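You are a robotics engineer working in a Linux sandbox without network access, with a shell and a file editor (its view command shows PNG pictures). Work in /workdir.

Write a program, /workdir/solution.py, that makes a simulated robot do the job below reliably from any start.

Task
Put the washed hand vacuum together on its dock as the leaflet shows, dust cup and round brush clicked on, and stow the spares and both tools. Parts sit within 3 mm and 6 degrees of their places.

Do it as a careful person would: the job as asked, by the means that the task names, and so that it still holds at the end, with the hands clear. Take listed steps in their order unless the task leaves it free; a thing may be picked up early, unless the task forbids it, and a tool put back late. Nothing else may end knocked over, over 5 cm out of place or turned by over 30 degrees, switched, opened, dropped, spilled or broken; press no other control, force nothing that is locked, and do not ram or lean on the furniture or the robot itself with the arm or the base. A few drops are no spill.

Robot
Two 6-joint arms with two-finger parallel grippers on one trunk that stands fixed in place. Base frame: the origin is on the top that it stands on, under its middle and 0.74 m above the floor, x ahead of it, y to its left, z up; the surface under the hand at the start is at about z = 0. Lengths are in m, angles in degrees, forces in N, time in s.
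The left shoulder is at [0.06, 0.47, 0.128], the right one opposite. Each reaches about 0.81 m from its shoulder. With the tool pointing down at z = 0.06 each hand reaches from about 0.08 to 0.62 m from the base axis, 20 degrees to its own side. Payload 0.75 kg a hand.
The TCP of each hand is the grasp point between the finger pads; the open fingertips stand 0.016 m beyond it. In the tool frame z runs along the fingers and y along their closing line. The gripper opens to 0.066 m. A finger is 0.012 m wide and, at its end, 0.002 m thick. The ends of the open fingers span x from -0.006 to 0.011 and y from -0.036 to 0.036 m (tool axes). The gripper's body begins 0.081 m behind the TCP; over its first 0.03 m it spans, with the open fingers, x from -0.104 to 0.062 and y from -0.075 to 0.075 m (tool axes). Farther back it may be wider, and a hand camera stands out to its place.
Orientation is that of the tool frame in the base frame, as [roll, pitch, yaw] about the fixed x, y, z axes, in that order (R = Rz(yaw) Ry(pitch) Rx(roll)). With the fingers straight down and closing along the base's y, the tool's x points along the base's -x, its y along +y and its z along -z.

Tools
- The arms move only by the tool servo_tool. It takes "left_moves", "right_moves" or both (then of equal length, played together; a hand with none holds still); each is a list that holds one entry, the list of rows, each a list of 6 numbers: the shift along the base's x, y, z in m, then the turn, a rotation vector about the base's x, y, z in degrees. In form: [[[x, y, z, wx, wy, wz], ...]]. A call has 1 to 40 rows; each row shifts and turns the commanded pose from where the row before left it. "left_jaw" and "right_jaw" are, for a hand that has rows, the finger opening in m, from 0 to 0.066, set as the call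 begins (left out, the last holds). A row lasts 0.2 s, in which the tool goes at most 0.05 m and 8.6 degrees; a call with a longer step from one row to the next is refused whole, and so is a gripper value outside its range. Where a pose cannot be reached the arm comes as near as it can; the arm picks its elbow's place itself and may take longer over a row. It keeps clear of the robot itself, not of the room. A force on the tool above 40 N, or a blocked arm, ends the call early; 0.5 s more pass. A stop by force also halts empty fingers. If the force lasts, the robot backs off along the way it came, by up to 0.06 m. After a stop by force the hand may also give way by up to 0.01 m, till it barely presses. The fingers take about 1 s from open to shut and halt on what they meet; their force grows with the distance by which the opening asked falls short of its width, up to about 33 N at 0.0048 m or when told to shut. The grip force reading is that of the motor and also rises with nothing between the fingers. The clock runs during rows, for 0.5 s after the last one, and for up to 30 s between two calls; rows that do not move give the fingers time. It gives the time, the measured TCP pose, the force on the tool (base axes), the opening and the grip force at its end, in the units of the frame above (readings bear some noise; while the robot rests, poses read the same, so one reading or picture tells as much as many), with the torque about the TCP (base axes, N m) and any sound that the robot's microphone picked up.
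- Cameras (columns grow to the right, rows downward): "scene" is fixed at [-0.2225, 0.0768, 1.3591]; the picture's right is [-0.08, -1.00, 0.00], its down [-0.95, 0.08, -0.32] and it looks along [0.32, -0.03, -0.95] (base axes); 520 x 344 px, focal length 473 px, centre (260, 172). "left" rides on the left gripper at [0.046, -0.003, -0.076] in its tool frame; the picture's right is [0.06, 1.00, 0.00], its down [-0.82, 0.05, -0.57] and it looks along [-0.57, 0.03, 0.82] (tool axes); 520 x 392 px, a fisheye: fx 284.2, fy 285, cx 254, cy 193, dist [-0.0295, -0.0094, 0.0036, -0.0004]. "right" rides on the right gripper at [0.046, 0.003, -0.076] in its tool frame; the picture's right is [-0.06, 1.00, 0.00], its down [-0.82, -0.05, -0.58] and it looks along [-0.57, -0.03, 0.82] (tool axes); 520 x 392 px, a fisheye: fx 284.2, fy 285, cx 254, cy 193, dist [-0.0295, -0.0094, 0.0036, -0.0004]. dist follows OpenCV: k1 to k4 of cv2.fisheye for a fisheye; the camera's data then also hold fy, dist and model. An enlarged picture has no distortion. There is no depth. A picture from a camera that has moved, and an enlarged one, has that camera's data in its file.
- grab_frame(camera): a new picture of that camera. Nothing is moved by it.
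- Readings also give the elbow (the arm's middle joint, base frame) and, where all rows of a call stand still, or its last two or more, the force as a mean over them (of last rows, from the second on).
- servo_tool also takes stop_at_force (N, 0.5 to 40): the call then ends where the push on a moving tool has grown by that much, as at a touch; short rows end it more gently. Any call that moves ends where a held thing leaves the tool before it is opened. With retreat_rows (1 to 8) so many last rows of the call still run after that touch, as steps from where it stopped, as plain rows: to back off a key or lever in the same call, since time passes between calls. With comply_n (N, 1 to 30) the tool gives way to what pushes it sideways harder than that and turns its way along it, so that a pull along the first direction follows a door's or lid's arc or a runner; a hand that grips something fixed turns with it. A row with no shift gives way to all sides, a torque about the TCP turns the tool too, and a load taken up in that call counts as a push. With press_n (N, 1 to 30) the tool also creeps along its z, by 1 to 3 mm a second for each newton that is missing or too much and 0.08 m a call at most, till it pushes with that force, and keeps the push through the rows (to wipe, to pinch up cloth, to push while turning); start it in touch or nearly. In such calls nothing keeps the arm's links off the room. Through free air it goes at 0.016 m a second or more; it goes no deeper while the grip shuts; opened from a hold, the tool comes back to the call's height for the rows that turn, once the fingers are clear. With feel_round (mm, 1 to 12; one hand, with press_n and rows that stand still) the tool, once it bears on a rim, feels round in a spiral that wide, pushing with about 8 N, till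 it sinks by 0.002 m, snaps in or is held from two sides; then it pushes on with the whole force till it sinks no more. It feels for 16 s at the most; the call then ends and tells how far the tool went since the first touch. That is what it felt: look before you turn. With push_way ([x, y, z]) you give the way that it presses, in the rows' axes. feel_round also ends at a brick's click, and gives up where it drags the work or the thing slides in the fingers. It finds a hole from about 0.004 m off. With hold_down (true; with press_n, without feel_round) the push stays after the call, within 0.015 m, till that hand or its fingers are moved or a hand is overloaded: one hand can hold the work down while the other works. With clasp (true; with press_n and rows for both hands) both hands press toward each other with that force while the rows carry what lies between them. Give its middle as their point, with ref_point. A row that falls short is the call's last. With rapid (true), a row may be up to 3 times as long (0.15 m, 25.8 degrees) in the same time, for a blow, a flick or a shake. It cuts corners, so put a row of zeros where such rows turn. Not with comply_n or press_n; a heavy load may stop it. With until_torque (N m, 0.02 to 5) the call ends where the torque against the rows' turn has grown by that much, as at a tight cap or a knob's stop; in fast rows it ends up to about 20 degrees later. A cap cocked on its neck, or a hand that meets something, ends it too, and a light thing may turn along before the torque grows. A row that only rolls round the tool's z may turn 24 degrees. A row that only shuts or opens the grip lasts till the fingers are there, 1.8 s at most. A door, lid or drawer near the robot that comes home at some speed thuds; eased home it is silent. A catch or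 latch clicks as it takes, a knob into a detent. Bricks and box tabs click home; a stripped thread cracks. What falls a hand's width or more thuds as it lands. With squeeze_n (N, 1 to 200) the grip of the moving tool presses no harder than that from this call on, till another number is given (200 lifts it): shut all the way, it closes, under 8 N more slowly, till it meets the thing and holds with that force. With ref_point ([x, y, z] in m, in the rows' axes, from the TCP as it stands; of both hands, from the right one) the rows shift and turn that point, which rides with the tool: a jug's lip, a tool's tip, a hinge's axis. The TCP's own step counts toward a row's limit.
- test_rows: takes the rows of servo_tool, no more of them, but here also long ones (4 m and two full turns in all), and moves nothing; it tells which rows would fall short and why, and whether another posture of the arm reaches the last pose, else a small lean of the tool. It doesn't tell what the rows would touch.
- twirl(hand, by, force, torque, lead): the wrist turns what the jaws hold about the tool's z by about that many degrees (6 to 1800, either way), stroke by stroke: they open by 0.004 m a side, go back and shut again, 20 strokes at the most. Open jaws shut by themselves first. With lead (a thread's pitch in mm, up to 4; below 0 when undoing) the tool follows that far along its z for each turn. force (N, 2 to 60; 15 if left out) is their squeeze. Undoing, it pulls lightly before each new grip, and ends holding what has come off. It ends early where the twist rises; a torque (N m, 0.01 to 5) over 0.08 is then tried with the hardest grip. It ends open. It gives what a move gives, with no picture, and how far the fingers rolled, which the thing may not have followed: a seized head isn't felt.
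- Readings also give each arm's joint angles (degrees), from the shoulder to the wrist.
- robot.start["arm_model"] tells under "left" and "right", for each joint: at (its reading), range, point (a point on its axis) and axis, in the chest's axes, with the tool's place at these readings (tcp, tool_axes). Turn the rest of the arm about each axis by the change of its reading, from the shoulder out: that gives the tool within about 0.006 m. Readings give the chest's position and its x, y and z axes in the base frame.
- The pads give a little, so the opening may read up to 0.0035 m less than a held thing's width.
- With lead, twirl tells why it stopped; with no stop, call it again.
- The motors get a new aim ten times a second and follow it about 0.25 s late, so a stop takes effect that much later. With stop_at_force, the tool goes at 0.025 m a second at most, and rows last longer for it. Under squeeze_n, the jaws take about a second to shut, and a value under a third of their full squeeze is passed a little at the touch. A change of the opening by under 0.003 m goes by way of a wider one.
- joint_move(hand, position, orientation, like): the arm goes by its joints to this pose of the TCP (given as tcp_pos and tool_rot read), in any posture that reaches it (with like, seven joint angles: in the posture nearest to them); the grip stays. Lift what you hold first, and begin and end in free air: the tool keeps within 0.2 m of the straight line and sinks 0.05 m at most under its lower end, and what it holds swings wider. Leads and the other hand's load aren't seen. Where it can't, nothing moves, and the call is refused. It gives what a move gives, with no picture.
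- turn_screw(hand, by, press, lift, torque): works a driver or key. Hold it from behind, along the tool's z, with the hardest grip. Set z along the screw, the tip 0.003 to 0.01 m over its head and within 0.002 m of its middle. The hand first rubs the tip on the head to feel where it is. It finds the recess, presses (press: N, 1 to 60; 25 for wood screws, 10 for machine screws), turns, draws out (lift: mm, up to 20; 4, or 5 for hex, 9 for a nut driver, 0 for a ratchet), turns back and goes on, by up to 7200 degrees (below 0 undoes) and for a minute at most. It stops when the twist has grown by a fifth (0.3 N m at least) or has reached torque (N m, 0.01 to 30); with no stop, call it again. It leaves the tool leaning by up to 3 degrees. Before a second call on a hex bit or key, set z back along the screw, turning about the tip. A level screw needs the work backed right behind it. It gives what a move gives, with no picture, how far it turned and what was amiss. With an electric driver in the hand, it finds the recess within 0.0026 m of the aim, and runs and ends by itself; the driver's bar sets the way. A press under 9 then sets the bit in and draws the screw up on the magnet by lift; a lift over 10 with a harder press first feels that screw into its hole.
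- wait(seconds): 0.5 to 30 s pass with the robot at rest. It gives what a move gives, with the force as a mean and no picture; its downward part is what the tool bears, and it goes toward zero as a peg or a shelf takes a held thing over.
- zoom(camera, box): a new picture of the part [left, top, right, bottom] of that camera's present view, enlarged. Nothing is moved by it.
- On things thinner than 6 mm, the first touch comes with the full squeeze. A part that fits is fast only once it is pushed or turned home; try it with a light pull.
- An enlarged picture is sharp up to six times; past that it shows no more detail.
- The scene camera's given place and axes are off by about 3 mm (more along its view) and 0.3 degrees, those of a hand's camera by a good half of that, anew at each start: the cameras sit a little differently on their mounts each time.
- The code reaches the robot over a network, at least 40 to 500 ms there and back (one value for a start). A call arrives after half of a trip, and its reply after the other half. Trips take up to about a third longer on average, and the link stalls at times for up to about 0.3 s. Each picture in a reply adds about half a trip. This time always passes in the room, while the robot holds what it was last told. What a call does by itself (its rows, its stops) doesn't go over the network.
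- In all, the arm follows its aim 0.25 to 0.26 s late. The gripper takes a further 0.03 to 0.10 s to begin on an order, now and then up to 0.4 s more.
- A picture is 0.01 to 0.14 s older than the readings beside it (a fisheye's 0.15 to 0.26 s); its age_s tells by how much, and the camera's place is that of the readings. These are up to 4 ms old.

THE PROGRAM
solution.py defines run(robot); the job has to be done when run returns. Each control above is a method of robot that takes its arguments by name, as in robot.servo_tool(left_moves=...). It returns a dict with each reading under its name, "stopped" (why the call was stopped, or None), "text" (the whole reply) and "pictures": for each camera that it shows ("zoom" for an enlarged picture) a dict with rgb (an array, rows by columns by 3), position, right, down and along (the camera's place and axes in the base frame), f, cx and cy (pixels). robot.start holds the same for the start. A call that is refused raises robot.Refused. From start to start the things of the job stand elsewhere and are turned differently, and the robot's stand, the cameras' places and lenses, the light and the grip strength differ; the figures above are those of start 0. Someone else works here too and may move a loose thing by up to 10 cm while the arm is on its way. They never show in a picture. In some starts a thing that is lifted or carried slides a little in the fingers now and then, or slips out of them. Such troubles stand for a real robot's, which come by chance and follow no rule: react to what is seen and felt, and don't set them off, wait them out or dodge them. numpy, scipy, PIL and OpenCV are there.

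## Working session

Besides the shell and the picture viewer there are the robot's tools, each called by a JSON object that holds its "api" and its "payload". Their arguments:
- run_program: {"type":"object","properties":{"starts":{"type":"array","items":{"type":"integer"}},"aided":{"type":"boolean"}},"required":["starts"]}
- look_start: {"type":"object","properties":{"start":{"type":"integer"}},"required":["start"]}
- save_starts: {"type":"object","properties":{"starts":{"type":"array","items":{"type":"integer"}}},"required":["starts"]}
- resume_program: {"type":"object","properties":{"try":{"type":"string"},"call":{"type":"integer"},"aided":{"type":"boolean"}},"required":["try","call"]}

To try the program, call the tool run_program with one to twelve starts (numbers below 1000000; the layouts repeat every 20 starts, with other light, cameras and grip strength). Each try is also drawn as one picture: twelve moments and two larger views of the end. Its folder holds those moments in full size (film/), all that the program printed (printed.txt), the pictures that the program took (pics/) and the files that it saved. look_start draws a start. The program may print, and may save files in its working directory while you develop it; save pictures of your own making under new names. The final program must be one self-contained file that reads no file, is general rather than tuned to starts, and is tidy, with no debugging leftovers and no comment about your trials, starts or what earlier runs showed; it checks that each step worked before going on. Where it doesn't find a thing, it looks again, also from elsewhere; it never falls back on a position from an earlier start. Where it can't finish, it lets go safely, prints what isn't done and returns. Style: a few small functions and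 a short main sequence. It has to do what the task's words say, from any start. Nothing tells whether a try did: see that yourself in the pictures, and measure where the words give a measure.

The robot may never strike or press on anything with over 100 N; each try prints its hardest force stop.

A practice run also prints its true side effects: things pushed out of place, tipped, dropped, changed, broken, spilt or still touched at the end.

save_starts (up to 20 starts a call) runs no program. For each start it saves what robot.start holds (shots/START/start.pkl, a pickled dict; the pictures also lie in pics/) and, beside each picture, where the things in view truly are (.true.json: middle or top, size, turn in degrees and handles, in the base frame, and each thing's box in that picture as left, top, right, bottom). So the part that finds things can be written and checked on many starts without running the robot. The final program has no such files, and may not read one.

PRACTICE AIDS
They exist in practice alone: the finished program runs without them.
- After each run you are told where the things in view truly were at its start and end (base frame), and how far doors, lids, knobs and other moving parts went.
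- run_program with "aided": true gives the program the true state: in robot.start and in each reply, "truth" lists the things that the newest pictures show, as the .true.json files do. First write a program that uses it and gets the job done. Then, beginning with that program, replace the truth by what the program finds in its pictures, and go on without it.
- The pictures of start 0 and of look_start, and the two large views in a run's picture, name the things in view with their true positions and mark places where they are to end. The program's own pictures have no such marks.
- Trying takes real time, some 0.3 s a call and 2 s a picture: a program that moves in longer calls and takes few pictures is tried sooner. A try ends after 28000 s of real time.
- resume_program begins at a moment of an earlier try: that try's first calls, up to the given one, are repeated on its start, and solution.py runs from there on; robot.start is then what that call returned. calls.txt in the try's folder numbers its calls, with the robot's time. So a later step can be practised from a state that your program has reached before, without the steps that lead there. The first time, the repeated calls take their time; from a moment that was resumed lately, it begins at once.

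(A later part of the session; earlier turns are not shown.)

```bash
cd /workdir/dev; cat src/d_arm.py src/e_plan.py
```

```text
# ---------------------------------------------------------------- arms

OPEN = 66 * MM
PAD = np.array([2.5, 0, 8]) * MM
FINGER_ROWS = [(0, 5.4, 0.6, 0.05), (50, 16.2, 9.2, 0.05)]
FINGER_END = Shape(Solid(FINGER_ROWS, spacing=1))
FINGER = Shape(Solid(FINGER_ROWS + [(59, 18, 11, 0.05), (68, 27, 12, 0.05), (78, 28, 12, 0.05),
                                    (95, 19, 12, 0.05)]))

# An arm's errors: of the six joint readings, of its foot's place, and a rest at the tool (shift and
# turn) that holds only near the present posture.
ERROR_MEAN = np.r_[0, 0.25 * DEG, np.zeros(6), 3.5 * MM, np.zeros(6)]
ERROR_DOUBT = np.diag(np.r_[np.array([1, 0.4, 0.4, 3.2, 1.4, 2.7]) * DEG,
                            np.array([8, 8, 2, 2, 2, 2]) * MM, np.full(3, 0.6 * DEG)] ** 2)
REST = np.arange(15) >= 9


class Trouble(Exception):
    """A step did not work out; lost is a thing whose place is no longer known."""

    def __init__(self, message, lost=None):
        super().__init__(message)
        self.lost = lost


def gripper_balls(opening):
    """Balls (x, y, z, radius) that fill the hand, in the tool frame; the fingers come first."""
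    finger = [(3, 1, 13, 3.5), (4, 3, 5, 5), (5, 4.5, -4, 6), (6, 7, -15, 8), (7, 10, -28, 11),
              (9, 14, -42, 13), (18, 17, -57, 14), (8, 18, -70, 14)]
    balls = [(2.5 + i * x, j * (y + opening / MM / 2), z, r)
             for x, y, z, r in finger for i in (-1, 1) for j in (-1, 1)]
    balls += [(x, y, -90, 17) for x in (-6, 11) for y in range(-63, 64, 18)]
    balls += [(-3, 0, z, 37) for z in range(-118, -205, -28)]
    balls += [(54, 0, -82, 13), (35, 0, -86, 9), (-50, 0, -128, 22)]
    balls += [(x, y, z, 22) for x, z in ((-72, -127), (-93, -121)) for y in (-8, 8)]
    return np.array(balls) * MM


def about(axis, angles):
    return Rotation.from_euler(axis, angles).as_matrix()


def lever(arm):
    """Turns a small motion of a body into the same motion told for a point that lies arm farther."""
    return np.block([[np.eye(3), np.cross(arm, np.eye(3))], [np.zeros((3, 3)), np.eye(3)]])


def doubt_moved(doubt, arm):
    return lever(arm) @ doubt @ lever(arm).T


def give(q):
    """How far the joints sag under the arm's weight, and how far friction holds them back."""
    upper, fore, hand = np.sin(np.cumsum(q[[1, 2, 4]]))
    weight = np.array([0, 0.6 * upper + 0.4 * fore + 0.1 * hand, fore + 0.25 * hand, 0, hand, 0])
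    return (weight * [0, 1.8, 0.35, 0, 0.3, 0] * DEG,
            (abs(weight) * [0, 0.95, 0, 0, 0, 0] + [0.16, 0.45, 0.45, 0.1, 0.17, 0.15]) * DEG)


class Arm:
    """One arm. It keeps track of how its true pose differs from the readings (error, doubt),
    of the joint angles that its motors are told (aim) and of how far they fall short (trim)."""

    def __init__(self, robot, name, team):
        self.robot, self.name, self.team = robot, name, team
        model = robot.start['arm_model'][name]
        joints = np.array([*model['point'][1:6:2], model['tcp']])
        self.shoulder = joints[0] + robot.start['chest position']
        self.lengths = norm(np.diff(joints, axis=0))
        self.error, self.doubt = ERROR_MEAN, ERROR_DOUBT.copy()
        self.load = self.grip = self.held_width = self.empty_trim = None
        self.clicked, self.free_height = False, 0
        self.read(robot.start)
        self.aim, self.trim = self.q - give(self.q)[0] / 2, np.array([0, 0.4, 0, 0, 0, 0]) * DEG
        zero = (self.q - np.delete(model['at'], 2) * DEG) * [0, 1, 1, 0, 0, 0]
        self.low, self.high = np.delete(model['range'], 2, axis=0).T * DEG + zero
        self.low[[2, 4]] = 12 * DEG, 6 * DEG
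        self.lens = View(robot.start['pictures'][name])
        self.mount = self.find_mount(self.lens)
        self.lens.frame = self.mount @ inv(self.reading) @ self.lens.frame

    def read(self, reply):
        self.reading = pose(reply[self.name + '_tcp_pos'])
        self.reading[:3, :3] = about('xyz', np.array(reply[self.name + '_tool_rot']) * DEG)
        self.q = self.solve(self.reading[None])[0]
        self.opening = reply[self.name + '_opening']
        self.force = np.array(reply[self.name + '_wrist_force'])  #D
        self.place_tool()

    def place_tool(self):
        self.tool = self.posture(self.q[None])[0][0]
        if self.load:
            self.load.T = self.tool @ self.grip

    @property
    def other(self):
        return self.team[self is self.team[0]]

    def fingers(self, shape):
        return [(shape, pose([PAD[0], side * (self.opening / 2 + 0.6 * MM), 16 * MM],
                             [np.pi + side * 11.8 * DEG, 0, 0])) for side in (1, -1)]

    def find_mount(self, view):
        """How far the camera sits off its given place on the tool, from where it sees the fingers."""
        fit = locate(view, self.fingers(FINGER_END), self.reading, doubt_of(2, 2, 0.15, 0.15), tries=2)
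        return inv(fit.T) @ self.reading if fit.score > 0.35 else np.eye(4)

    def look(self, at=None):
        """A picture from the hand; if points are given, one that is enlarged to show them."""
        view = snap(self.robot, self.name, None if at is None else self.lens.box(carry(inv(self.tool), at)))
        view.frame = self.tool @ self.mount @ inv(self.reading) @ view.frame
        view.blockers = [(shape, inv(view.frame) @ self.tool @ place) for shape, place in self.fingers(FINGER)]
        view.balls = self.other.body()
        return view

    def rates(self, T):
        """How a pose that rides on the tool changes with each of the arm's errors."""
        poses = self.posture(self.q + 1e-5 * np.eye(6))[0]
        joints = np.array([step_between(self.tool, S) for S in poses]).T / 1e-5
        return lever((T - self.tool)[:3, 3]) @ np.c_[joints, np.eye(6, 3), np.eye(6)]

    def doubt_at(self, T):
        return self.rates(T) @ self.doubt @ self.rates(T).T

    def loosen(self, T, doubt):
        self.doubt[9:, 9:] += doubt_moved(doubt, (self.tool - T)[:3, 3])

    def correct(self, seeming, true, doubt):
        """Take in that what seemed to this arm to have one pose truly has another, within a doubt."""
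        before, tool = self.doubt_at(true), true @ inv(seeming) @ self.tool
        gain = self.doubt @ self.rates(true).T @ inv(before)
        self.doubt = self.doubt - gain @ (before - doubt) @ gain.T
        self.error = self.error + gain @ step_between(seeming, true)
        self.place_tool()
        self.error[REST] += step_between(self.tool, tool)
        self.place_tool()

    def solve(self, poses):
        """Joint angles for read poses; a pose out of reach gets a straight elbow."""
        upper, fore, hand = self.lengths
        wrist = poses[:, :3, 3] - hand * poses[:, :3, 2] - self.shoulder
        waist = np.arctan2(wrist[:, 1], wrist[:, 0])
        elbow = np.arccos(np.clip((norm(wrist) ** 2 - upper ** 2 - fore ** 2) / (2 * upper * fore), -1, 1))
        lift = (np.arctan2(norm(wrist[:, :2]), wrist[:, 2])
                - np.arctan2(fore * np.sin(elbow), upper + fore * np.cos(elbow)))
        M = about('ZY', np.c_[waist, lift + elbow]).transpose(0, 2, 1) @ poses[:, :3, :3]
        return np.c_[waist, lift, elbow, np.arctan2(M[:, 1, 2], M[:, 0, 2]),
                     np.arccos(M[:, 2, 2].clip(-1, 1)), np.arctan2(M[:, 2, 1], -M[:, 2, 0])]

    def joints_for(self, poses):
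        """Joint readings for true poses."""
        poses = np.array(poses)
        poses[:, :3, :3] = pose(turn=-self.error[12:])[:3, :3] @ poses[:, :3, :3]
        poses[:, :3, 3] -= self.error[6:9] + self.error[9:12]
        return self.solve(poses) - self.error[:6]

    def forward(self, q):
        """Read poses, elbows and wrists for rows of joint angles."""
        upper, fore, hand = self.lengths
        elbow = self.shoulder + upper * about('ZY', q[:, :2])[:, :, 2]
        forearm = about('ZY', np.c_[q[:, 0], q[:, 1] + q[:, 2]])
        wrist = elbow + fore * forearm[:, :, 2]
        poses = np.tile(np.eye(4), (len(q), 1, 1))
        poses[:, :3, :3] = forearm @ about('ZYZ', q[:, 3:])
        poses[:, :3, 3] = wrist + hand * poses[:, :3, 2]
        return poses, elbow, wrist

    def posture(self, q):
        """True poses, elbows and wrists for rows of joint readings."""
        poses, elbow, wrist = self.forward(q + self.error[:6])
        shift = self.error[6:9] + self.error[9:12]
        poses[:, :3, :3] = pose(turn=self.error[12:])[:3, :3] @ poses[:, :3, :3]
        poses[:, :3, 3] += shift
        return poses, elbow + shift, wrist + shift

    def leeway(self, q):
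        return np.minimum(q - self.low, self.high - q).min(axis=1)

    def balls(self, q, hand):
        """For rows of joint angles, the balls of the hand given and those that fill the arm."""
        poses, elbow, wrist = self.posture(q)
        share = np.linspace(0.1, 1, 8)[:, None]
        centres = np.hstack([hand[:, :3] @ poses[:, :3, :3].transpose(0, 2, 1) + poses[:, None, :3, 3],
                             wrist[:, None] + share * (elbow - wrist)[:, None],
                             elbow[:, None] + 0.8 * share * (self.shoulder - elbow)[:, None]])
        radii = np.r_[hand[:, 3], [0.04] * 3, [0.058] * 3, [0.07] * 3, [0.045] * 7]
        return np.dstack([centres, np.tile(radii, (len(q), 1))])

    def body(self):
        return self.balls(self.q[None], gripper_balls(self.opening))[0]

    def send(self, rows, **options):
        """One call of the servo."""
        before = self.q
        reply = self.robot.servo_tool(**{self.name + '_moves': [np.round(rows, 6).tolist()]}, **options)
        for arm in self.team:
            arm.read(reply)
            arm.clicked |= 'snap' in str(reply.get('heard'))
        kept = np.exp(-abs(self.q - before).max() / (40 * DEG) * REST)
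        self.error = self.error * kept
        self.doubt = self.doubt * np.outer(kept, kept) + ERROR_DOUBT * (1 - kept ** 2)
        self.place_tool()
        if reply['stopped']:
            self.aim = self.q
        if self.load and (self.opening < 0.7 * self.held_width or 'left the tool' in str(reply['stopped'])):
            raise Trouble(f'the {self.load.kind} slipped out of the fingers', self.unload())
        return reply

    def load_with(self, part):
        self.load, self.grip = part, inv(self.tool) @ part.T
        self.held_width, self.empty_trim, self.clicked = self.opening, self.trim, False

    def unload(self):
        part, self.load, self.trim = self.load, None, self.empty_trim
        return part

    def drive(self, aims, rest=1, **options):
        """Tell the motors a series of joint angles, then rest for some rows."""
        rows = np.vstack([rows_through(self.forward(np.array([self.aim, *aims]))[0]), np.zeros((rest, 6))])
        self.aim = aims[-1]
        for first in range(0, len(rows), 40):
            reply = self.send(rows[first:first + 40], **options)
            if reply['stopped']:
                break
        return reply

    def follow(self, path, pace=25 * MM, free=True, **options):
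        """Go along a path of joint angles, leading each joint by what it gives.
        In free air, what is left over at the end goes into the trim."""
        path = np.vstack([self.q, path])
        size = np.maximum(norm(np.diff(self.forward(path)[0][:, :3, 3], axis=0)) / pace,
                          abs(np.diff(path, axis=0)).max(axis=1) / (8 * DEG))
        clock = np.r_[0, np.cumsum(size + 1e-9)]
        ticks = np.linspace(0, clock[-1], int(clock[-1]) + 2)
        path = np.array([np.interp(ticks, clock, joint) for joint in path.T]).T
        sag, band = give(self.q)
        side, aims = np.clip((self.aim - self.trim + sag - self.q) / band, -0.8, 0.8), []
        for before, q in zip(path, path[1:]):
            sag, band = give(q)
            side = np.clip(side + (q - before) / (0.05 * band + 0.04 * DEG), -1, 1)
            aims.append(q - sag + band * side + self.trim)
        reply = self.drive(aims, 3 if pace > 10 * MM else 1, **options)
        if free and reply['stopped']:
            raise Trouble('the arm was stopped on its way')
        if free:
            miss = path[-1] - self.q
            self.trim = np.clip(self.trim + 0.3 * miss / max(1, abs(miss).max() / DEG), -3 * DEG, 3 * DEG)
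            log('follow', len(aims), step_between(self.forward(path[-1:])[0][0], self.reading) / [MM, MM, MM, DEG, DEG, DEG], self.trim / DEG, side[1:3])  #D
        return reply

    def line(self, start, end):
        """Joint angles along the straight way between two true poses."""
        step = step_between(start, end)
        count = int(max(norm(step[:3]) / (8 * MM), norm(step[3:]) / (4 * DEG))) + 1
        return self.joints_for([moved(start, step * (i + 1) / count) for i in range(count)])

    def go(self, T, pace=15 * MM, **options):
        path = self.line(self.tool, T)
        if self.leeway(path)[-1] < -5 * DEG or abs(np.diff([self.q, *path], axis=0)).max() > 1:
            raise Trouble('the pose is out of reach')
        return self.follow(path, pace, **options)

    def settle(self, T, within, tries=3, point=PAD):
        """Go to T till a point of the tool is within (sideways, up or down) of its place."""
        for _ in range(tries):
            miss = carry(T, point) - carry(self.tool, point)
            turn = norm(step_between(self.tool, T)[3:])
            if norm(miss[:2]) < within[0] and abs(miss[2]) < within[1] and turn < DEG:
                return
            self.go(T)

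    def retreat(self):
        """Back off from work that has failed: straight up with a part, else up and away."""
        way = UP if self.load else unit(UP - self.tool[:3, 2])
        rise, self.free_height = self.free_height - self.tool[2, 3], 0
        if rise > 12 * MM:
            self.go(moved(self.tool, way * rise / way[2]), 6 * MM)

    def set_jaw(self, opening):
        opening = float(min(opening, OPEN))
        for _ in range(3 if opening else 1):
            if abs(self.opening - opening) > 2 * MM:
                self.send(np.zeros((1, 6)), **{self.name + '_jaw': opening})


def rows_through(poses):
    """Servo rows that lead through poses."""
    rows = []
    for A, B in zip(poses, poses[1:]):
        row = step_between(A, B) / [1, 1, 1, DEG, DEG, DEG]
        count = int(max(norm(row[:3]) / 0.049, norm(row[3:]) / 8.5)) + 1
        rows += [row / count] * count
    return np.array(rows)


# ---------------------------------------------------------------- the table and ways across it

MAST = np.array([*[(-0.34 * (z - 90), 0, z, 28) for z in range(110, 530, 20)],
                 *[(-133, 0, z, 62) for z in range(560, 770, 40)]]) * MM
MAST_FOOT = Shape(Solid([(0, 49, 'drab'), (48, 49), (65, 44), (68, 34), (105, 30)], spacing=3))
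ARM_FOOT = Shape(Solid([(0, 105, 'drab'), (13, 105)], spacing=5),
                 Solid([(0, 67, 'drab'), (80, 57), (90, 45), (165, 45)], spacing=5),
                 Solid([(0, 70, 47, 15, 'drab'), (55, 70, 47, 15)], x=-132, spacing=5))
LEAFLET = Shape(Solid([(0, 210, 149, 0.5, 'print'), (1.5, 210, 149, 0.5)], spacing=8).at([0, -25, 132], [62, 0, 0]),
< truncated lines 306-313 >
...s
    seated it, and merit tells how well the scene camera has shown it."""

    def __init__(self, kind, T=None):
        self.kind, self.T, self.doubtful, self.step, self.merit = kind, T, False, None, 0
        self.shape = LEAFLET if kind == 'leaflet' else SHAPES[kind]

    @property
    def middle(self):
        return carry(self.T, self.shape.middle)

    def bounds(self, margin):
        return around(self.T, self.shape.radius + margin, -margin, self.shape.height + margin)


class World:
    """The arms, the things whose places are known, and those whose places are not."""

    def __init__(self, robot):
        self.robot, self.things, self.lost, self.arms = robot, [], [Thing(kind) for kind in STOCK], []
        self.arms += [Arm(robot, name, self.arms) for name in ('left', 'right')]
        self.scene = View(robot.start['pictures']['scene'])

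    def look(self, at=None):
        """A picture from the scene camera; if points are given, one that is enlarged to show them."""
        view = snap(self.robot, 'scene', None if at is None else self.scene.box(at))
        view.balls = np.vstack([MAST, *[arm.body() for arm in self.arms]])
        return view

    def put(self, thing, T):
        thing.T, thing.merit = T, 0
        if thing in self.lost:
            self.lost.remove(thing)
            self.things.append(thing)
        if thing.kind == 'dock':
            for part in self.seated():
                part.T = self.goal(part.step)

    def lose(self, thing):
        if thing in self.things:
            self.things.remove(thing)
            self.lost = sorted([*self.lost, thing], key=lambda thing: STOCK.index(thing.kind))
            thing.doubtful, thing.step = thing.kind in GRIPS, None

    def one(self, kind):
        return next((thing for thing in self.things if thing.kind == kind), None)

    def standing(self):
        """The known things that no hand holds."""
        return [thing for thing in self.things if all(thing is not arm.load for arm in self.arms)]

    def seated(self):
        return [thing for step in STEPS for thing in self.things if thing.step is step]

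    def open_steps(self):
        return [step for step in STEPS if all(thing.step is not step for thing in self.things)]

    def next_step(self):
        return next(iter(self.open_steps()), None)

    def goal(self, step):
        return self.one('dock').T @ pose([step.x * MM, 0, step.home * MM])

    def guides(self, step):
        return [self.one(kind) for kind in step.guides]

    def on_dock(self):
        """The dock, and all that sits on it."""
        return [self.one('dock'), *self.seated()]

    def under(self, goal):
        """The seated parts that are in line with a goal, from the bottom up."""
        return [part for part in self.seated() if norm((part.T - goal)[:2, 3]) < 0.02]

    def placed(self, but=()):
        """Shapes and poses of all that stands on the table, the robot's feet included."""
        feet = [(ARM_FOOT, pose(arm.shoulder * [1, 1, 0])) for arm in self.arms if arm not in but]
        return [(thing.shape, thing.T) for thing in self.things if thing not in but] + feet + [(MAST_FOOT, pose())]

    def gaps(self, balls, but=(), more=np.zeros((0, 4))):
        """How far balls stay from the things, the wall, the robot's stand and more balls, up to 0.05 m."""
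        flat = balls.reshape(-1, 4)
        centres, gap = flat[:, :3], flat[:, 3] + 0.05
        for shape, T in self.placed(but):
            near = norm(centres - carry(T, shape.middle)) < shape.reach + gap
            gap[near] = np.minimum(gap[near], shape.gap(carry(inv(T), centres[near])))
        if self.one('leaflet'):
            gap = np.minimum(gap, self.one('leaflet').T[0, 3] + WALL_BEHIND - centres[:, 0])
        others = np.vstack([MAST, more])
        gap = np.minimum(gap, (cdist(centres, others[:, :3]) - others[:, 3]).min(axis=1))
        return (gap - flat[:, 3]).reshape(balls.shape[:-1])

    def room(self, arm, q, hand, but=()):
        """For rows of joint angles, how far each of the arm's balls stays from anything."""
        balls = arm.balls(q, hand)
        gaps = self.gaps(balls, [arm, *but], arm.other.body() + [0, 0, 0, 15 * MM])
        return np.minimum(gaps, balls[..., 2] - balls[..., 3])


def part_balls(shape):
    rows = shape.solids[0].rows
    heights = np.linspace(0.1, 0.9, 5) * shape.height
    reach = np.hypot(*(rows[:, 1:3] - rows[:, 3:]).T) + rows[:, 3]
    return np.c_[np.zeros((5, 2)), heights, np.interp(heights, rows[:, 0], reach) + 2 * MM]


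def loaded_hand(arm):
    hand = gripper_balls(arm.opening)
    if arm.load is None:
        return hand
    load = part_balls(arm.load.shape)
    return np.vstack([hand, np.c_[carry(arm.grip, load[:, :3]), load[:, 3]]])


def joint_line(a, b):
    return np.linspace(a, b, int(abs(b - a).max() / (2.5 * DEG)) + 2)[1:]


def ways_out(arm, T):
    """Short joint paths that lead from a pose up and back into freer air."""
    inward = unit((arm.shoulder - T[:3, 3]) * [1, 1, 0])
    shifts = [UP * 0.04, UP * 0.1, UP * 0.18, UP * 0.26, -0.06 * T[:3, 2], inward * 0.06 + UP * 0.04,
              inward * 0.1 + UP * 0.12, inward * 0.16 + UP * 0.22]
    here = arm.joints_for([T])
    ways = [np.vstack([here, arm.line(T, moved(T, shift))]) for shift in shifts]
    return [here] + [way for way in ways
                     if arm.leeway(way)[-1] > 0 and abs(np.diff(way, axis=0)).max() < 0.3]


def find_way(world, arm, goal):
    """A short joint path to a pose that keeps clear of everything."""
    hand = loaded_hand(arm)
    ends = np.vstack([arm.q, arm.joints_for([goal])])
    at_ends, room_at_ends = arm.balls(ends, hand), world.room(arm, ends, hand, [arm.load])

    def lack(path):
        away = norm(arm.balls(path, hand) - at_ends[:, None])
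        wanted = (room_at_ends[:, None] - 3 * MM + 0.1 * away).min(axis=0).clip(None, 30 * MM)
        return (wanted - world.room(arm, path, hand, [arm.load])).max()

    def length(path):
        return norm(np.diff(arm.forward(path)[0][:, :3, 3], axis=0)).sum()

    outs, ins = ([way for way in ways_out(arm, T) if lack(way) < 4 * MM] for T in (arm.tool, goal))
    paths = [np.vstack([a, joint_line(a[-1], b[-1]), b[::-1]]) for a in outs for b in ins]
    tried = []
    for path in sorted(paths, key=length):
        tried.append((lack(path), len(tried), path))
        if tried[-1][0] <= 0:
            break
    least, _, path = min(tried, default=(np.inf, 0, None))
    log('way', len(tried), len(paths), least / MM)  #D
    if least > 15 * MM:
        raise Trouble('there is no clear way')
    return path


def travel(world, arm, goal):
    """Go to a pose in free air. Its height is what the arm backs off to if its work there fails."""
    arm.free_height = 0
    arm.follow(find_way(world, arm, goal), 35 * MM)
    arm.free_height = goal[2, 3]


def park(world, arm):
    """Take an arm out to its side, where it hides little of the table."""
    arm.retreat()
    goal = pose(arm.shoulder * [1, 1, 0]) @ turned(12 * np.sign(arm.shoulder[1])) @ pose([0.38, 0, 0.23], [0, np.pi, 0])
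    if norm(step_between(arm.tool, goal)[:3]) > 0.04:
        travel(world, arm, moved(goal, UP * 0.05 * bool(arm.load)))


def park_both(world):
    for arm in sorted(world.arms, key=lambda arm: arm.tool[2, 3] - arm.free_height):
        park(world, arm)


def viewpoint(world, arm, points, but=(), distance=0.2, slope=25):
    """A tool pose from which the hand's camera has a free view of points."""
    middle = points.mean(axis=0)
    ahead = np.arctan2(*(middle - arm.shoulder)[1::-1])
    options = list(product(range(-60, 61, 15), (-10, 0, 12, 25), (0, 0.04, 0.09), (-12, 0, 15)))
    poses = []
    for swing, steeper, farther, off in options:
        down = (slope + steeper) * DEG
        turn = pose(middle, UP * (ahead + swing * DEG))
        eye = (distance + farther) * np.array([-np.cos(down), 0, np.sin(down)])
        poses.append(turn @ pose(eye, [0, down + (125 - off) * DEG, 0]) @ pose(-arm.lens.frame[:3, 3]))
    q = arm.joints_for(poses)
    room = world.room(arm, q, gripper_balls(OPEN)).min(axis=1)
    cost = norm(np.array(options) / [50, 20, 0.06, 25]) ** 2 + ((0.04 - room).clip(0) / 0.012) ** 2
    cost[(room < 15 * MM) | (arm.leeway(q) < 10 * DEG)] = np.inf
    best = (np.inf, None)
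    for i in np.argsort(cost):
        if cost[i] < best[0]:
            seen = in_sight((poses[i] @ arm.lens.frame)[:3, 3], points, world.placed(but), arm.other.body())
            best = min(best, (cost[i] + 15 * (1 - seen.mean()), i))
    if best[1] is None:
        raise Trouble('there is no place to look from')
    log('viewpoint', options[best[1]], best[0], cost[best[1]])  #D
    return poses[best[1]]


# ---------------------------------------------------------------- grips

# For each part: (width, height of the pads, turn of the closing line or None for any, best tilt).
GRIPS = {
    'motor': [(54, 106, None, 10)],
    'disc': [(25, 15.5, None, 0)],
    'filter': [(30, 45, None, 20)],
    'guard': [(39, 39, None, 20)],
    'cup': [(22, 97, None, 10)],
    'brush': [(43, 45, None, 30)],
    'battery': [(30, 50, 0, 25), (40, 50, 90, 25)],
    'crevice': [(11, 95, 0, 20), (25, 95, 90, 20)],
    'upholstery': [(20, 52, 90, 20), (56, 55, 0, 20)],
}
LYING_GRIPS = {**GRIPS, 'disc': [(25, 12, None, 0)], 'crevice': [(13, 65, 0, 0), (26, 65, 90, 0)]}
Hold = namedtuple('Hold', 'cost arm width opening pose')


def grip_pose(height, heading, tilt, roll=0):
    """The tool's pose on a part: the pads on its axis, the fingers leaning toward the heading."""
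    return (pose(UP * height * MM) @ turned(heading) @ pose(turn=[0, np.pi - tilt * DEG, 0]) @ turned(roll)
            @ pose(-PAD))


def headings(turn):
    return range(0, 360, 15) if turn is None else (turn, turn + 180)


def backed_off(T, by=60 * MM):
    return moved(T, by * unit(UP - T[:3, 2]))


def pose_costs(world, arm, poses, opening, rise, but):
    """How awkward it is to work at each pose, to come down to it by rise and to back off from it."""
    costs = np.full(len(poses), np.inf)
    chosen = np.flatnonzero([T[2, 2] < -0.3 and abs(T[2, 1]) < 0.26 for T in poses])
    if not len(chosen):
        return costs
    q = arm.joints_for([S for T in np.array(poses)[chosen]
                        for S in (T, moved(T, UP * rise / 2), moved(T, UP * rise), backed_off(T))])
    leeway, q = arm.leeway(q).reshape(-1, 4).min(axis=1) / DEG, q.reshape(-1, 4, 6)
    usable = (leeway > 8) & (np.ptp(q, axis=1).max(axis=1) < 1)
    if not usable.any():
        return costs
    chosen, leeway, q = chosen[usable], leeway[usable], q[usable]
    gaps = world.room(arm, np.vstack(q), gripper_balls(min(opening, OPEN)), but).reshape(len(q), 4, -1).min(axis=1) / MM
    clear = gaps.min(axis=1) > -2
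    gaps[:, :24] += np.repeat([20, 18, 15, 11, 7, 3], 4)
    room = gaps.min(axis=1)
    twist = (abs(q[:, 0, 3]) + abs(q[:, 0, 5]) / 2) / DEG
    slant = np.array(poses)[chosen, 2, 1]
    cost = norm(np.c_[(25 - room).clip(0) / 8, (35 - leeway).clip(0) / 14, twist / 90, slant / 0.1]) ** 2
    costs[chosen] = np.where(clear & (room > 4), cost, np.inf)
    return costs


def holds(world, part, T, rise=40 * MM):
    """For each arm, grip and tilt, the easiest hold on an upright part that has pose T."""
    found = []
    for arm, (width, height, turn, easy), tilt in product(world.arms, GRIPS[part.kind], range(0, 71, 10)):
        poses = [grip_pose(height, heading, tilt) for heading in headings(turn)]
        cost = pose_costs(world, arm, [T @ G for G in poses], (width + 18) * MM, rise, [part, *world.under(T)])
        found.append(Hold(cost.min() + ((tilt - easy) / 28) ** 2, arm, width * MM, (width + 22) * MM,
                          poses[cost.argmin()]))
    return found


def best_pair(takes, puts):
    """The cost of the easiest way from one pose of a part to another, and the hold at each."""
    take, put = min(zip(takes, puts), key=lambda pair: pair[0].cost + pair[1].cost)
    return take.cost + put.cost, take, put


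def odd_grips(part):
    """Widths and tool poses for a part that rests in any way: near its top, near its foot, end to end."""
    shape, rows = part.shape, part.shape.solids[0].rows / MM
    length, turns = shape.height / MM, [None] if shape.round else [0, 90]
    for (width, height, turn, _), tilt in product(LYING_GRIPS[part.kind], range(0, 131, 10)):
        yield width, [grip_pose(height, heading, tilt) for heading in headings(turn)]
    for turn, tilt in product(turns, range(90, 181, 15)):
        height = min(14, length / 2)
        width = 2 * np.interp(height, rows[:, 0], rows[:, 1 if turn else 2])
        yield width, [grip_pose(height, heading, tilt) for heading in headings(turn)]
    if length < 63:
        yield length, [grip_pose(length / 2, heading, 90, roll) for heading in headings(None) for roll in (90, 270)]


def odd_holds(world, part):
    """The holds on a part that has fallen or stands awkwardly, with the fingertips kept off the ground."""
    ground, found = carry(part.T, part.shape.edges[:, :3])[:, 2].min(), []
    tips = np.array([[-3, 0, 16], [8, 0, 16]]) * MM
    for arm, (width, grips), margin in product(world.arms, odd_grips(part), (22, 8)):
        poses = [part.T @ G for G in grips]
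        poses = [moved(T, UP * max(0, ground + 3 * MM - carry(T, tips)[:, 2].min())) for T in poses]
        opening = min((width + margin) * MM, OPEN)
        cost = pose_costs(world, arm, poses, opening, 40 * MM, [part])
        found.append(Hold(cost.min() + 20 / (opening / MM - width), arm, width * MM, opening,
                          inv(part.T) @ poses[cost.argmin()]))
    return sorted((hold for hold in found if hold.cost < np.inf), key=lambda hold: hold.cost)


def free_spots(world, part, radius):
    """Points of the table with room for a part."""
    spots = np.array([(x, y, 0.03, radius) for x in np.arange(0.14, 0.5, 0.05) for y in np.arange(-0.3, 0.31, 0.06)])
    return spots[world.gaps(spots, [part]) > 35 * MM, :3] * [1, 1, 0]


def place_aside(world, arm, part, grip, width):
    """The cost and the pose of the best way to put down a part that is held so; upright if it can be."""
    shape = part.shape
    for extra, sides in ((0, [(0, 0)]), (30, stable_sides(shape)[1:-1]), (60, [(180, 0)])):
        rests = [rest.T @ turned(spin) for rest in rests_on(shape, sides)[::2]
                 for spin in headings(None if shape.round else 0)]
        rests = [T for T in rests if (T @ inv(grip))[2, 2] < -0.3 and abs((T @ inv(grip))[2, 1]) < 0.26]
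        spots = free_spots(world, part, shape.reach if extra else shape.radius)
        poses = [moved(T, spot) for T in rests[::len(rests) // 30 + 1] for spot in spots]
        costs = pose_costs(world, arm, [T @ inv(grip) for T in poses], width + 18 * MM, 35 * MM, [part])
        costs += [norm(T[:2, 3] - [0.25, 0]) / 0.1 for T in poses]
        if np.isfinite(costs).any():
            return extra + costs.min(), poses[costs.argmin()]
    return np.inf, None
```

```bash
cd /workdir/dev; sed -n 1,25p src/e_plan.py; cat src/f_survey.py
```

```text
# ---------------------------------------------------------------- the table and ways across it

MAST = np.array([*[(-0.34 * (z - 90), 0, z, 28) for z in range(110, 530, 20)],
                 *[(-133, 0, z, 62) for z in range(560, 770, 40)]]) * MM
MAST_FOOT = Shape(Solid([(0, 49, 'drab'), (48, 49), (65, 44), (68, 34), (105, 30)], spacing=3))
ARM_FOOT = Shape(Solid([(0, 105, 'drab'), (13, 105)], spacing=5),
                 Solid([(0, 67, 'drab'), (80, 57), (90, 45), (165, 45)], spacing=5),
                 Solid([(0, 70, 47, 15, 'drab'), (55, 70, 47, 15)], x=-132, spacing=5))
LEAFLET = Shape(Solid([(0, 210, 149, 0.5, 'print'), (1.5, 210, 149, 0.5)], spacing=8).at([0, -25, 132], [62, 0, 0]),
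                Solid([(0, 210, 94, 0.5, 'print'), (1.5, 210, 94, 0.5)], spacing=8))
WALL_BEHIND = 0.11
STOCK = ['leaflet', 'dock', 'motor', 'battery', 'upholstery', 'filter', 'filter', 'disc', 'brush', 'cup',
         'crevice', 'guard']


class Thing:
    """A thing on the table. It is doubtful if it may rest in any way; step is the one that has
    seated it, and merit tells how well the scene camera has shown it."""

    def __init__(self, kind, T=None):
        self.kind, self.T, self.doubtful, self.step, self.merit = kind, T, False, None, 0
        self.shape = LEAFLET if kind == 'leaflet' else SHAPES[kind]

    @property


# ---------------------------------------------------------------- finding things by their colours

TABLE = np.array(list(product(range(-120, 720, 4), range(-600, 600, 4), [0]))) * MM
TO_TONE = np.array([[1 / 3, 1 / 3, 1 / 3], [1, 0, -1], [-0.5, 1, -0.5]], np.float32).T
WOOD_RGB = np.array([1.25, 0.95, 0.68])
CLEAR, FAIR = 0.72, 0.58
STANDING, LYING, PROPPED = doubt_of(5, 0.1, 0.05, 8), doubt_of(5, 1.5, 2, 8), doubt_of(5, 8, 9, 9)
DRAB = list(COLOURS).index('drab')


def paint(view, table, things):
    """For each pixel, the colour and the distance of what is known to be there."""
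    eye = view.frame[:3, 3]
    spots = [np.c_[view.balls + [0, 0, 0, 5 * MM], np.full(len(view.balls), DRAB)]]
    for shape, T in things + [(shape, view.frame @ place) for shape, place in view.blockers]:
        skin = shape.skin[np.sum(shape.skin[:, 5:] * (carry(inv(T), eye) - shape.skin[:, :3]), axis=1) > 0]
        spots.append(np.c_[carry(T, skin[:, :3]), skin[:, 3:5]])
    spots = np.vstack(spots)
    away, pixels = norm(spots[:, :3] - eye), view.project(spots[:, :3]).round().astype(int).tolist()
    ahead = (spots[:, :3] - eye) @ view.frame[:3, 2]
    sizes = spots[:, 3] * view.focal[0] / (ahead if view.fisheye is None else away)
    canvas = np.full((*view.free.shape, 2), (DRAB, np.inf), np.float32)
    cv2.fillConvexPoly(canvas, cv2.convexHull(view.project(table).clip(-9999, 9999).astype(np.int32)), (0, np.inf))
    for i in np.argsort(-away):
        if ahead[i] > 0.3 * away[i]:
            cv2.circle(canvas, pixels[i], int(sizes[i] + 0.9), (spots[i, 4], away[i]), -1)
    return canvas[..., 0].astype(int), canvas[..., 1]


class Clues:
    """What a picture shows beyond the known things: for each pixel and colour, odds from -1 to 1.
    Colours are judged against the table's; an enlarged picture takes its exposure from the wide one."""

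    def __init__(self, world, view, wide=None, but=()):
        self.view, table = view, wide.table if wide else TABLE
        shown = table[view.free[self.pixels(table)] > 0]
        rgb = view.rgb[self.pixels(shown)] + 1
        if wide:
            self.gain = wide.gain * (wide.view.rgb[wide.pixels(shown)].sum() + 1) / (rgb.sum() + 1)
        else:
            warmth = rgb[:, 0] - rgb[:, 2]
            self.gain = WOOD_RGB / np.median(rgb[warmth > 0.6 * np.percentile(warmth, 85)], axis=0)
        tone = np.log((view.tone - 25) * self.gain.astype(np.float32) + 0.15) @ TO_TONE
        misfit = np.dstack([np.square(tone - np.float32(mean)) @ np.float32(spread) ** -2
                            for mean, spread in COLOURS.values()])
        if not wide:
            wood = shown[cv2.dilate(misfit[..., 0], np.ones((5, 5)))[self.pixels(shown)] < 5]
            low, high = np.percentile(wood, [0.2, 99.8], axis=0)
            table = table[np.all((low <= table) & (table <= high), axis=1)]
        self.table = table
        expected, self.depth = paint(view, table, world.placed(but))
        known = np.minimum(np.take_along_axis(misfit, expected[..., None], 2), misfit[..., :1]).clip(None, 12)
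        self.odds = ((known - misfit) / 5).clip(-1, 1)

    def pixels(self, points):
        columns, rows = np.moveaxis(self.view.project(points).round().astype(int), -1, 0)
        return rows.clip(0, len(self.view.free) - 1), columns.clip(0, len(self.view.free.T) - 1)

    def tally(self, shape, T, shifts=np.zeros((1, 3)), count=1000, size=1):
        """For a pose and shifts of it, these areas of a shape: what speaks for it less what speaks
        against it, what speaks at all, what is in sight, and all."""
        skin = shape.skin[:count]
        points = carry(T, shape.middle + size * (skin[:, :3] - shape.middle)) + shifts[:, None]
        rays, at = self.view.frame[:3, 3] - points, self.pixels(points)
        away = norm(rays)
        area = np.einsum('...i,...i', rays, skin[:, 5:] @ T[:3, :3].T).clip(0) / away
        seen = area * self.view.free[at] * (away < self.depth[at] + 8 * MM)
        odds = self.odds[(*at, skin[:, 4].astype(int))]
        return np.sum([seen * odds, seen * abs(odds), seen, area], axis=-1)

    def match(self, shape, T, shifts=np.zeros((1, 3)), count=1000):
        """How far the picture has a shape's colours within its outline and not beyond (1 at best)."""
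        good, telling, _, whole = self.tally(shape, T, shifts, count)
        beyond = self.tally(shape, T, shifts, count, 1.5)[0].clip(0)
        return (good - beyond) / (0.8 * telling + 0.2 * whole), telling

    def rank(self, shape, rests, spots):
        """The numbers of rests, and the spots for them, that the colours speak for; the best first."""
        promise = cv2.dilate(self.odds[..., np.unique(shape.skin[:, 4]).astype(int)].max(axis=-1), np.ones((5, 5)))
        found = []
        for number, rest in enumerate(rests):
            core = carry(rest.T, shape.skin[:60, :3])
            core = core.mean(axis=0), core[np.argsort(core[:, 2])[:20]].mean(axis=0)
            near = spots[promise[self.pixels(spots[:, None] + core)].max(axis=1) > 0.7]
            for count, kept in ((16, 800 + 1200 // len(rests)), (70, 60 + 500 // len(rests))):
                near = near[np.argsort(-self.tally(shape, rest.T, near, count)[0])[:kept]]
            match, area = self.match(shape, rest.T, near, 250)
            found.append(np.c_[match * area ** 0.3, np.full(len(near), number), near][match > 0.15])
        found = np.vstack(found)
        found = found[np.argsort(-found[:, 0])]
        return found[:, 1].astype(int), found[:, 2:]


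Rest = namedtuple('Rest', 'side T doubt')
Found = namedtuple('Found', 'merit T')


def best_of(found):
    return max(found, key=lambda one: one.merit, default=Found(0, None))


def resting(shape, lean, spin, yaw=0):
    """A shape that is turned so and touches the plane z = 0, its middle over the origin."""
    T = np.eye(4)
    T[:3, :3] = about('ZYZ', np.array([yaw, lean, spin]) * DEG)
    T[:3, 3] = -np.r_[carry(T, shape.middle)[:2], carry(T, shape.edges[:, :3])[:, 2].min()]
    return T


def stable_sides(shape):
    """(lean, spin) of a part that stands, lies on one of its sides, or stands on its head."""
    def height(side):
        return carry(resting(shape, *side), shape.middle)[2]

    lying = [min(product(range(78, 103), [spin]), key=height) for spin in ([0] if shape.round else [0, 90])]
    return [(0, 0), *lying, (180, 0)]


def rests_on(shape, sides, doubt=LYING):
    """The poses of a part on each of some sides, all round."""
    rests = []
    for lean, spin in sides:
        for yaw in range(0, 360 if lean % 180 else 1 if shape.round else 180, 15):
            T = resting(shape, lean, spin, yaw)
            rests.append(Rest((lean, spin), T, doubt_moved(doubt, -T[:3, :3] @ shape.middle) if lean else STANDING))
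    return rests


def whereabouts(world, thing, table):
    """Where a thing may be, as pairs of rests and of spots for them."""
    shape, dock, step = thing.shape, world.one('dock'), world.next_step()
    if thing.kind == 'leaflet':
        yield [Rest(0, turned(yaw) @ LEAFLET_LEAN, 4 * STANDING) for yaw in range(-125, -54, 5)], table[::11]
    elif thing.kind == 'dock':
        yield [Rest(yaw // 90, turned(yaw), STANDING) for yaw in range(0, 360, 6)], table[::3]
    elif not thing.doubtful:
        yield rests_on(shape, [(0, 0)]), table
    elif dock:
        top, *plate = dock.shape.solids[0].rows[-1]
        ground = table + np.outer(side_gap(*carry(inv(dock.T), table).T[:2], *plate) < 0, UP * top)
        yield rests_on(shape, stable_sides(shape)), ground
        if step and step.kind == thing.kind:
            goal = world.goal(step)
            leans = [(lean, turned(yaw) @ pose(turn=[0, lean * DEG, 0]) @ turned(yaw_of(goal) / DEG - yaw))
                     for lean, yaw in [(0, 0), *product((10, 20, 30), range(0, 360, 30))]]
            spots = product(range(-9, 10, 3), range(-9, 10, 3), range(0, step.rims[0] - step.home + 1, 3))
            yield [Rest(0, leans[0][1], doubt_of(1, 5, 2, 3))], goal[:3, 3] + np.outer(range(0, 6, 2), UP * MM)
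            yield [Rest(lean, T, PROPPED) for lean, T in leans], goal[:3, 3] + np.array(list(spots)) * MM
        sides = product(range(15, 180, 15), [0] if shape.round else range(0, 180, 45))
        yield rests_on(shape, sides, PROPPED), ground


def appraise(world, clues, thing, guess, doubt):
    """Fit a thing near a guess; the merit tells how well edges and colours agree with it."""
    fit = locate(clues.view, [(thing.shape, np.eye(4))], guess, doubt, world.placed([thing]), 2, (7, 4, 2, 1.2, 0.8))
    match = clues.match(thing.shape, fit.T)[0][0]
    log('  appraise', thing.kind, fit.score, fit.count, match, carry(fit.T, thing.shape.middle) / MM, lean_of(fit.T) / DEG, np.arctan2(fit.T[1, 2], fit.T[0, 2]) / DEG)  #D
    return Found(fit.score + 0.4 * match, fit.T)


def identify(world, clues, thing, rests, spots):
    """The best of the poses that an enlarged picture suggests for a thing."""
    numbers, spots = clues.rank(thing.shape, rests, spots)
    found, sides = [], []
    while len(numbers) and len(found) < 26:
        rest = rests[numbers[0]]
        if sides.count(rest.side) < (4 if best_of(found).merit > 1 or len(rests) == 1 else 12):
            sides.append(rest.side)
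            found.append(appraise(world, clues, thing, moved(rest.T, spots[0]), rest.doubt))
        other = (numbers != numbers[0]) | (norm(spots - spots[0]) > 0.02 + 0.1 * thing.shape.reach)
        numbers, spots = numbers[other], spots[other]
    return best_of(found)


def search(world, look, wide, thing, rests, spots):
    """Enlarge the places where a wide picture suggests a thing, and give the best find."""
    shape, found = thing.shape, []
    numbers, places = wide.rank(shape, rests, spots)
    while len(places) and len(found) < 4 and best_of(found).merit < CLEAR + 0.1:
        middle = places[0] + carry(rests[numbers[0]].T, shape.middle)
        radius = min(0.6 * shape.reach, 0.06) + 0.015
        clues = Clues(world, look(around(pose(middle), shape.reach + radius, -shape.reach, shape.reach)), wide)
        found.append(identify(world, clues, thing, rests, spots[norm(spots - places[0]) < radius + 0.015]))
        log(' place', thing.kind, len(rests), places[0] / MM, found[-1].merit)  #D
        elsewhere = norm(places - places[0]) > radius
        numbers, places = numbers[elsewhere], places[elsewhere]
    return best_of(found)


def find(world, look, view, thing, enough, near=None):
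    """Look for a lost thing in a view, and note its place if it shows well enough."""
    wide, found = Clues(world, view), []
    table = wide.table if near is None else wide.table[norm((wide.table - near)[:, :2]) < 0.08]
    for rests, spots in whereabouts(world, thing, table):
        if len(rests) < 100 or best_of(found).merit < CLEAR:
            found.append(search(world, look, wide, thing, rests, spots))
    merit, T = best_of(found)
    log('FIND', thing.kind, view.tag, [round(float(f.merit), 2) for f in found], *([carry(T, thing.shape.middle) / MM, lean_of(T) / DEG, yaw_of(T) / DEG] if merit else []), tru(thing.kind))  #D
    if merit > enough:
        world.put(thing, T)


def check_place(world, wide, thing):
    """See whether a thing is still where it was. One that is out of sight is taken to be."""
    clues = Clues(world, world.look(thing.bounds(0.02)), wide, [thing])
    _, _, seen, whole = clues.tally(thing.shape, thing.T)
    merit, T = appraise(world, clues, thing, thing.T, doubt_of(3, 0.1, 0.05, 2))
    log('check', thing.kind, thing.step is not None, merit, thing.merit, (seen / whole)[0], dd(thing.T, T), tru(thing.kind))  #D
    if merit < max(0.3 if thing.step else 0.5, 0.7 * thing.merit):
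        if seen > 0.6 * whole:
            world.lose(thing)
    elif merit > CLEAR:
        world.put(thing, thing.T if thing.step else T)
        thing.merit = merit


def take_bearings(world, arm, view):
    """Set an arm's error right by all the things that stand in known places."""
    marks = [thing for thing in world.standing() if not thing.doubtful and thing.kind != 'leaflet']
    if marks:
        sight(world, arm, view, marks, FIRST_SLACK)


def look_closer(world, points, distance):
    """Bring the nearer free hand's camera over some points. Gives that arm and its view."""
    arm = min(world.arms, key=lambda arm: (arm.load is not None, norm(points[0] - arm.shoulder)))
    park(world, arm.other)
    arm.set_jaw(OPEN)
    travel(world, arm, viewpoint(world, arm, points, [thing for thing in world.things if thing.doubtful], distance, 55))
    view = arm.look()
    take_bearings(world, arm, view)
    return arm, view


def outlooks(world):
    """Cameras, their views and the merit that counts there: the scene, the next seat, the table from the hands."""
    yield world.look, world.look(), CLEAR
    step = world.next_step()
    aims = [(np.array([[x, y, 0.03]]), 0.34, CLEAR)
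            for x, y in ((0.12, 0.1), (0.3, 0.05), (0.42, 0.25), (0.42, -0.25), (0.3, -0.05), (0.12, -0.1))]
    if step and world.one('dock') and any(thing.doubtful and thing.kind == step.kind for thing in world.lost):
        aims.insert(0, (around(world.goal(step), 5 * MM, 12 * MM, 30 * MM), 0.2, FAIR))
    for points, distance, enough in aims:
        with suppress(Trouble):
            arm, view = look_closer(world, points, distance)
            if enough == CLEAR:
                yield world.look, world.look(), CLEAR
            yield arm.look, view, enough
    park_both(world)
    yield world.look, world.look(), FAIR


def find_lost(world):
    for look, view, enough in outlooks(world):
        for thing in list(world.lost):
            find(world, look, view, thing, FAIR if thing.kind == 'leaflet' else enough)
        if all(thing.kind == 'leaflet' for thing in world.lost):
            return
    for thing in world.lost:
        thing.doubtful = thing.kind in GRIPS


def survey(world):
    """Bring the places of all things up to date."""
    park_both(world)
    wide = Clues(world, world.look())
    for thing in world.standing():
        if not thing.step:
            check_place(world, wide, thing)
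    if world.lost:
        find_lost(world)
    for part in world.seated()[::-1]:
        if world.one('dock') and world.under(part.T)[-1] is part:
            check_place(world, wide, part)


def inspect(world, part):
    """See from close by just how a part rests. Gives the arm that looked."""
    arm, view = look_closer(world, part.bounds(-5 * MM), 0.2)
    world.lose(part)
    find(world, arm.look, view, part, FAIR, part.middle)
    if part in world.lost:
        raise Trouble(f'the {part.kind} is not where it seemed to be')
    return arm
```

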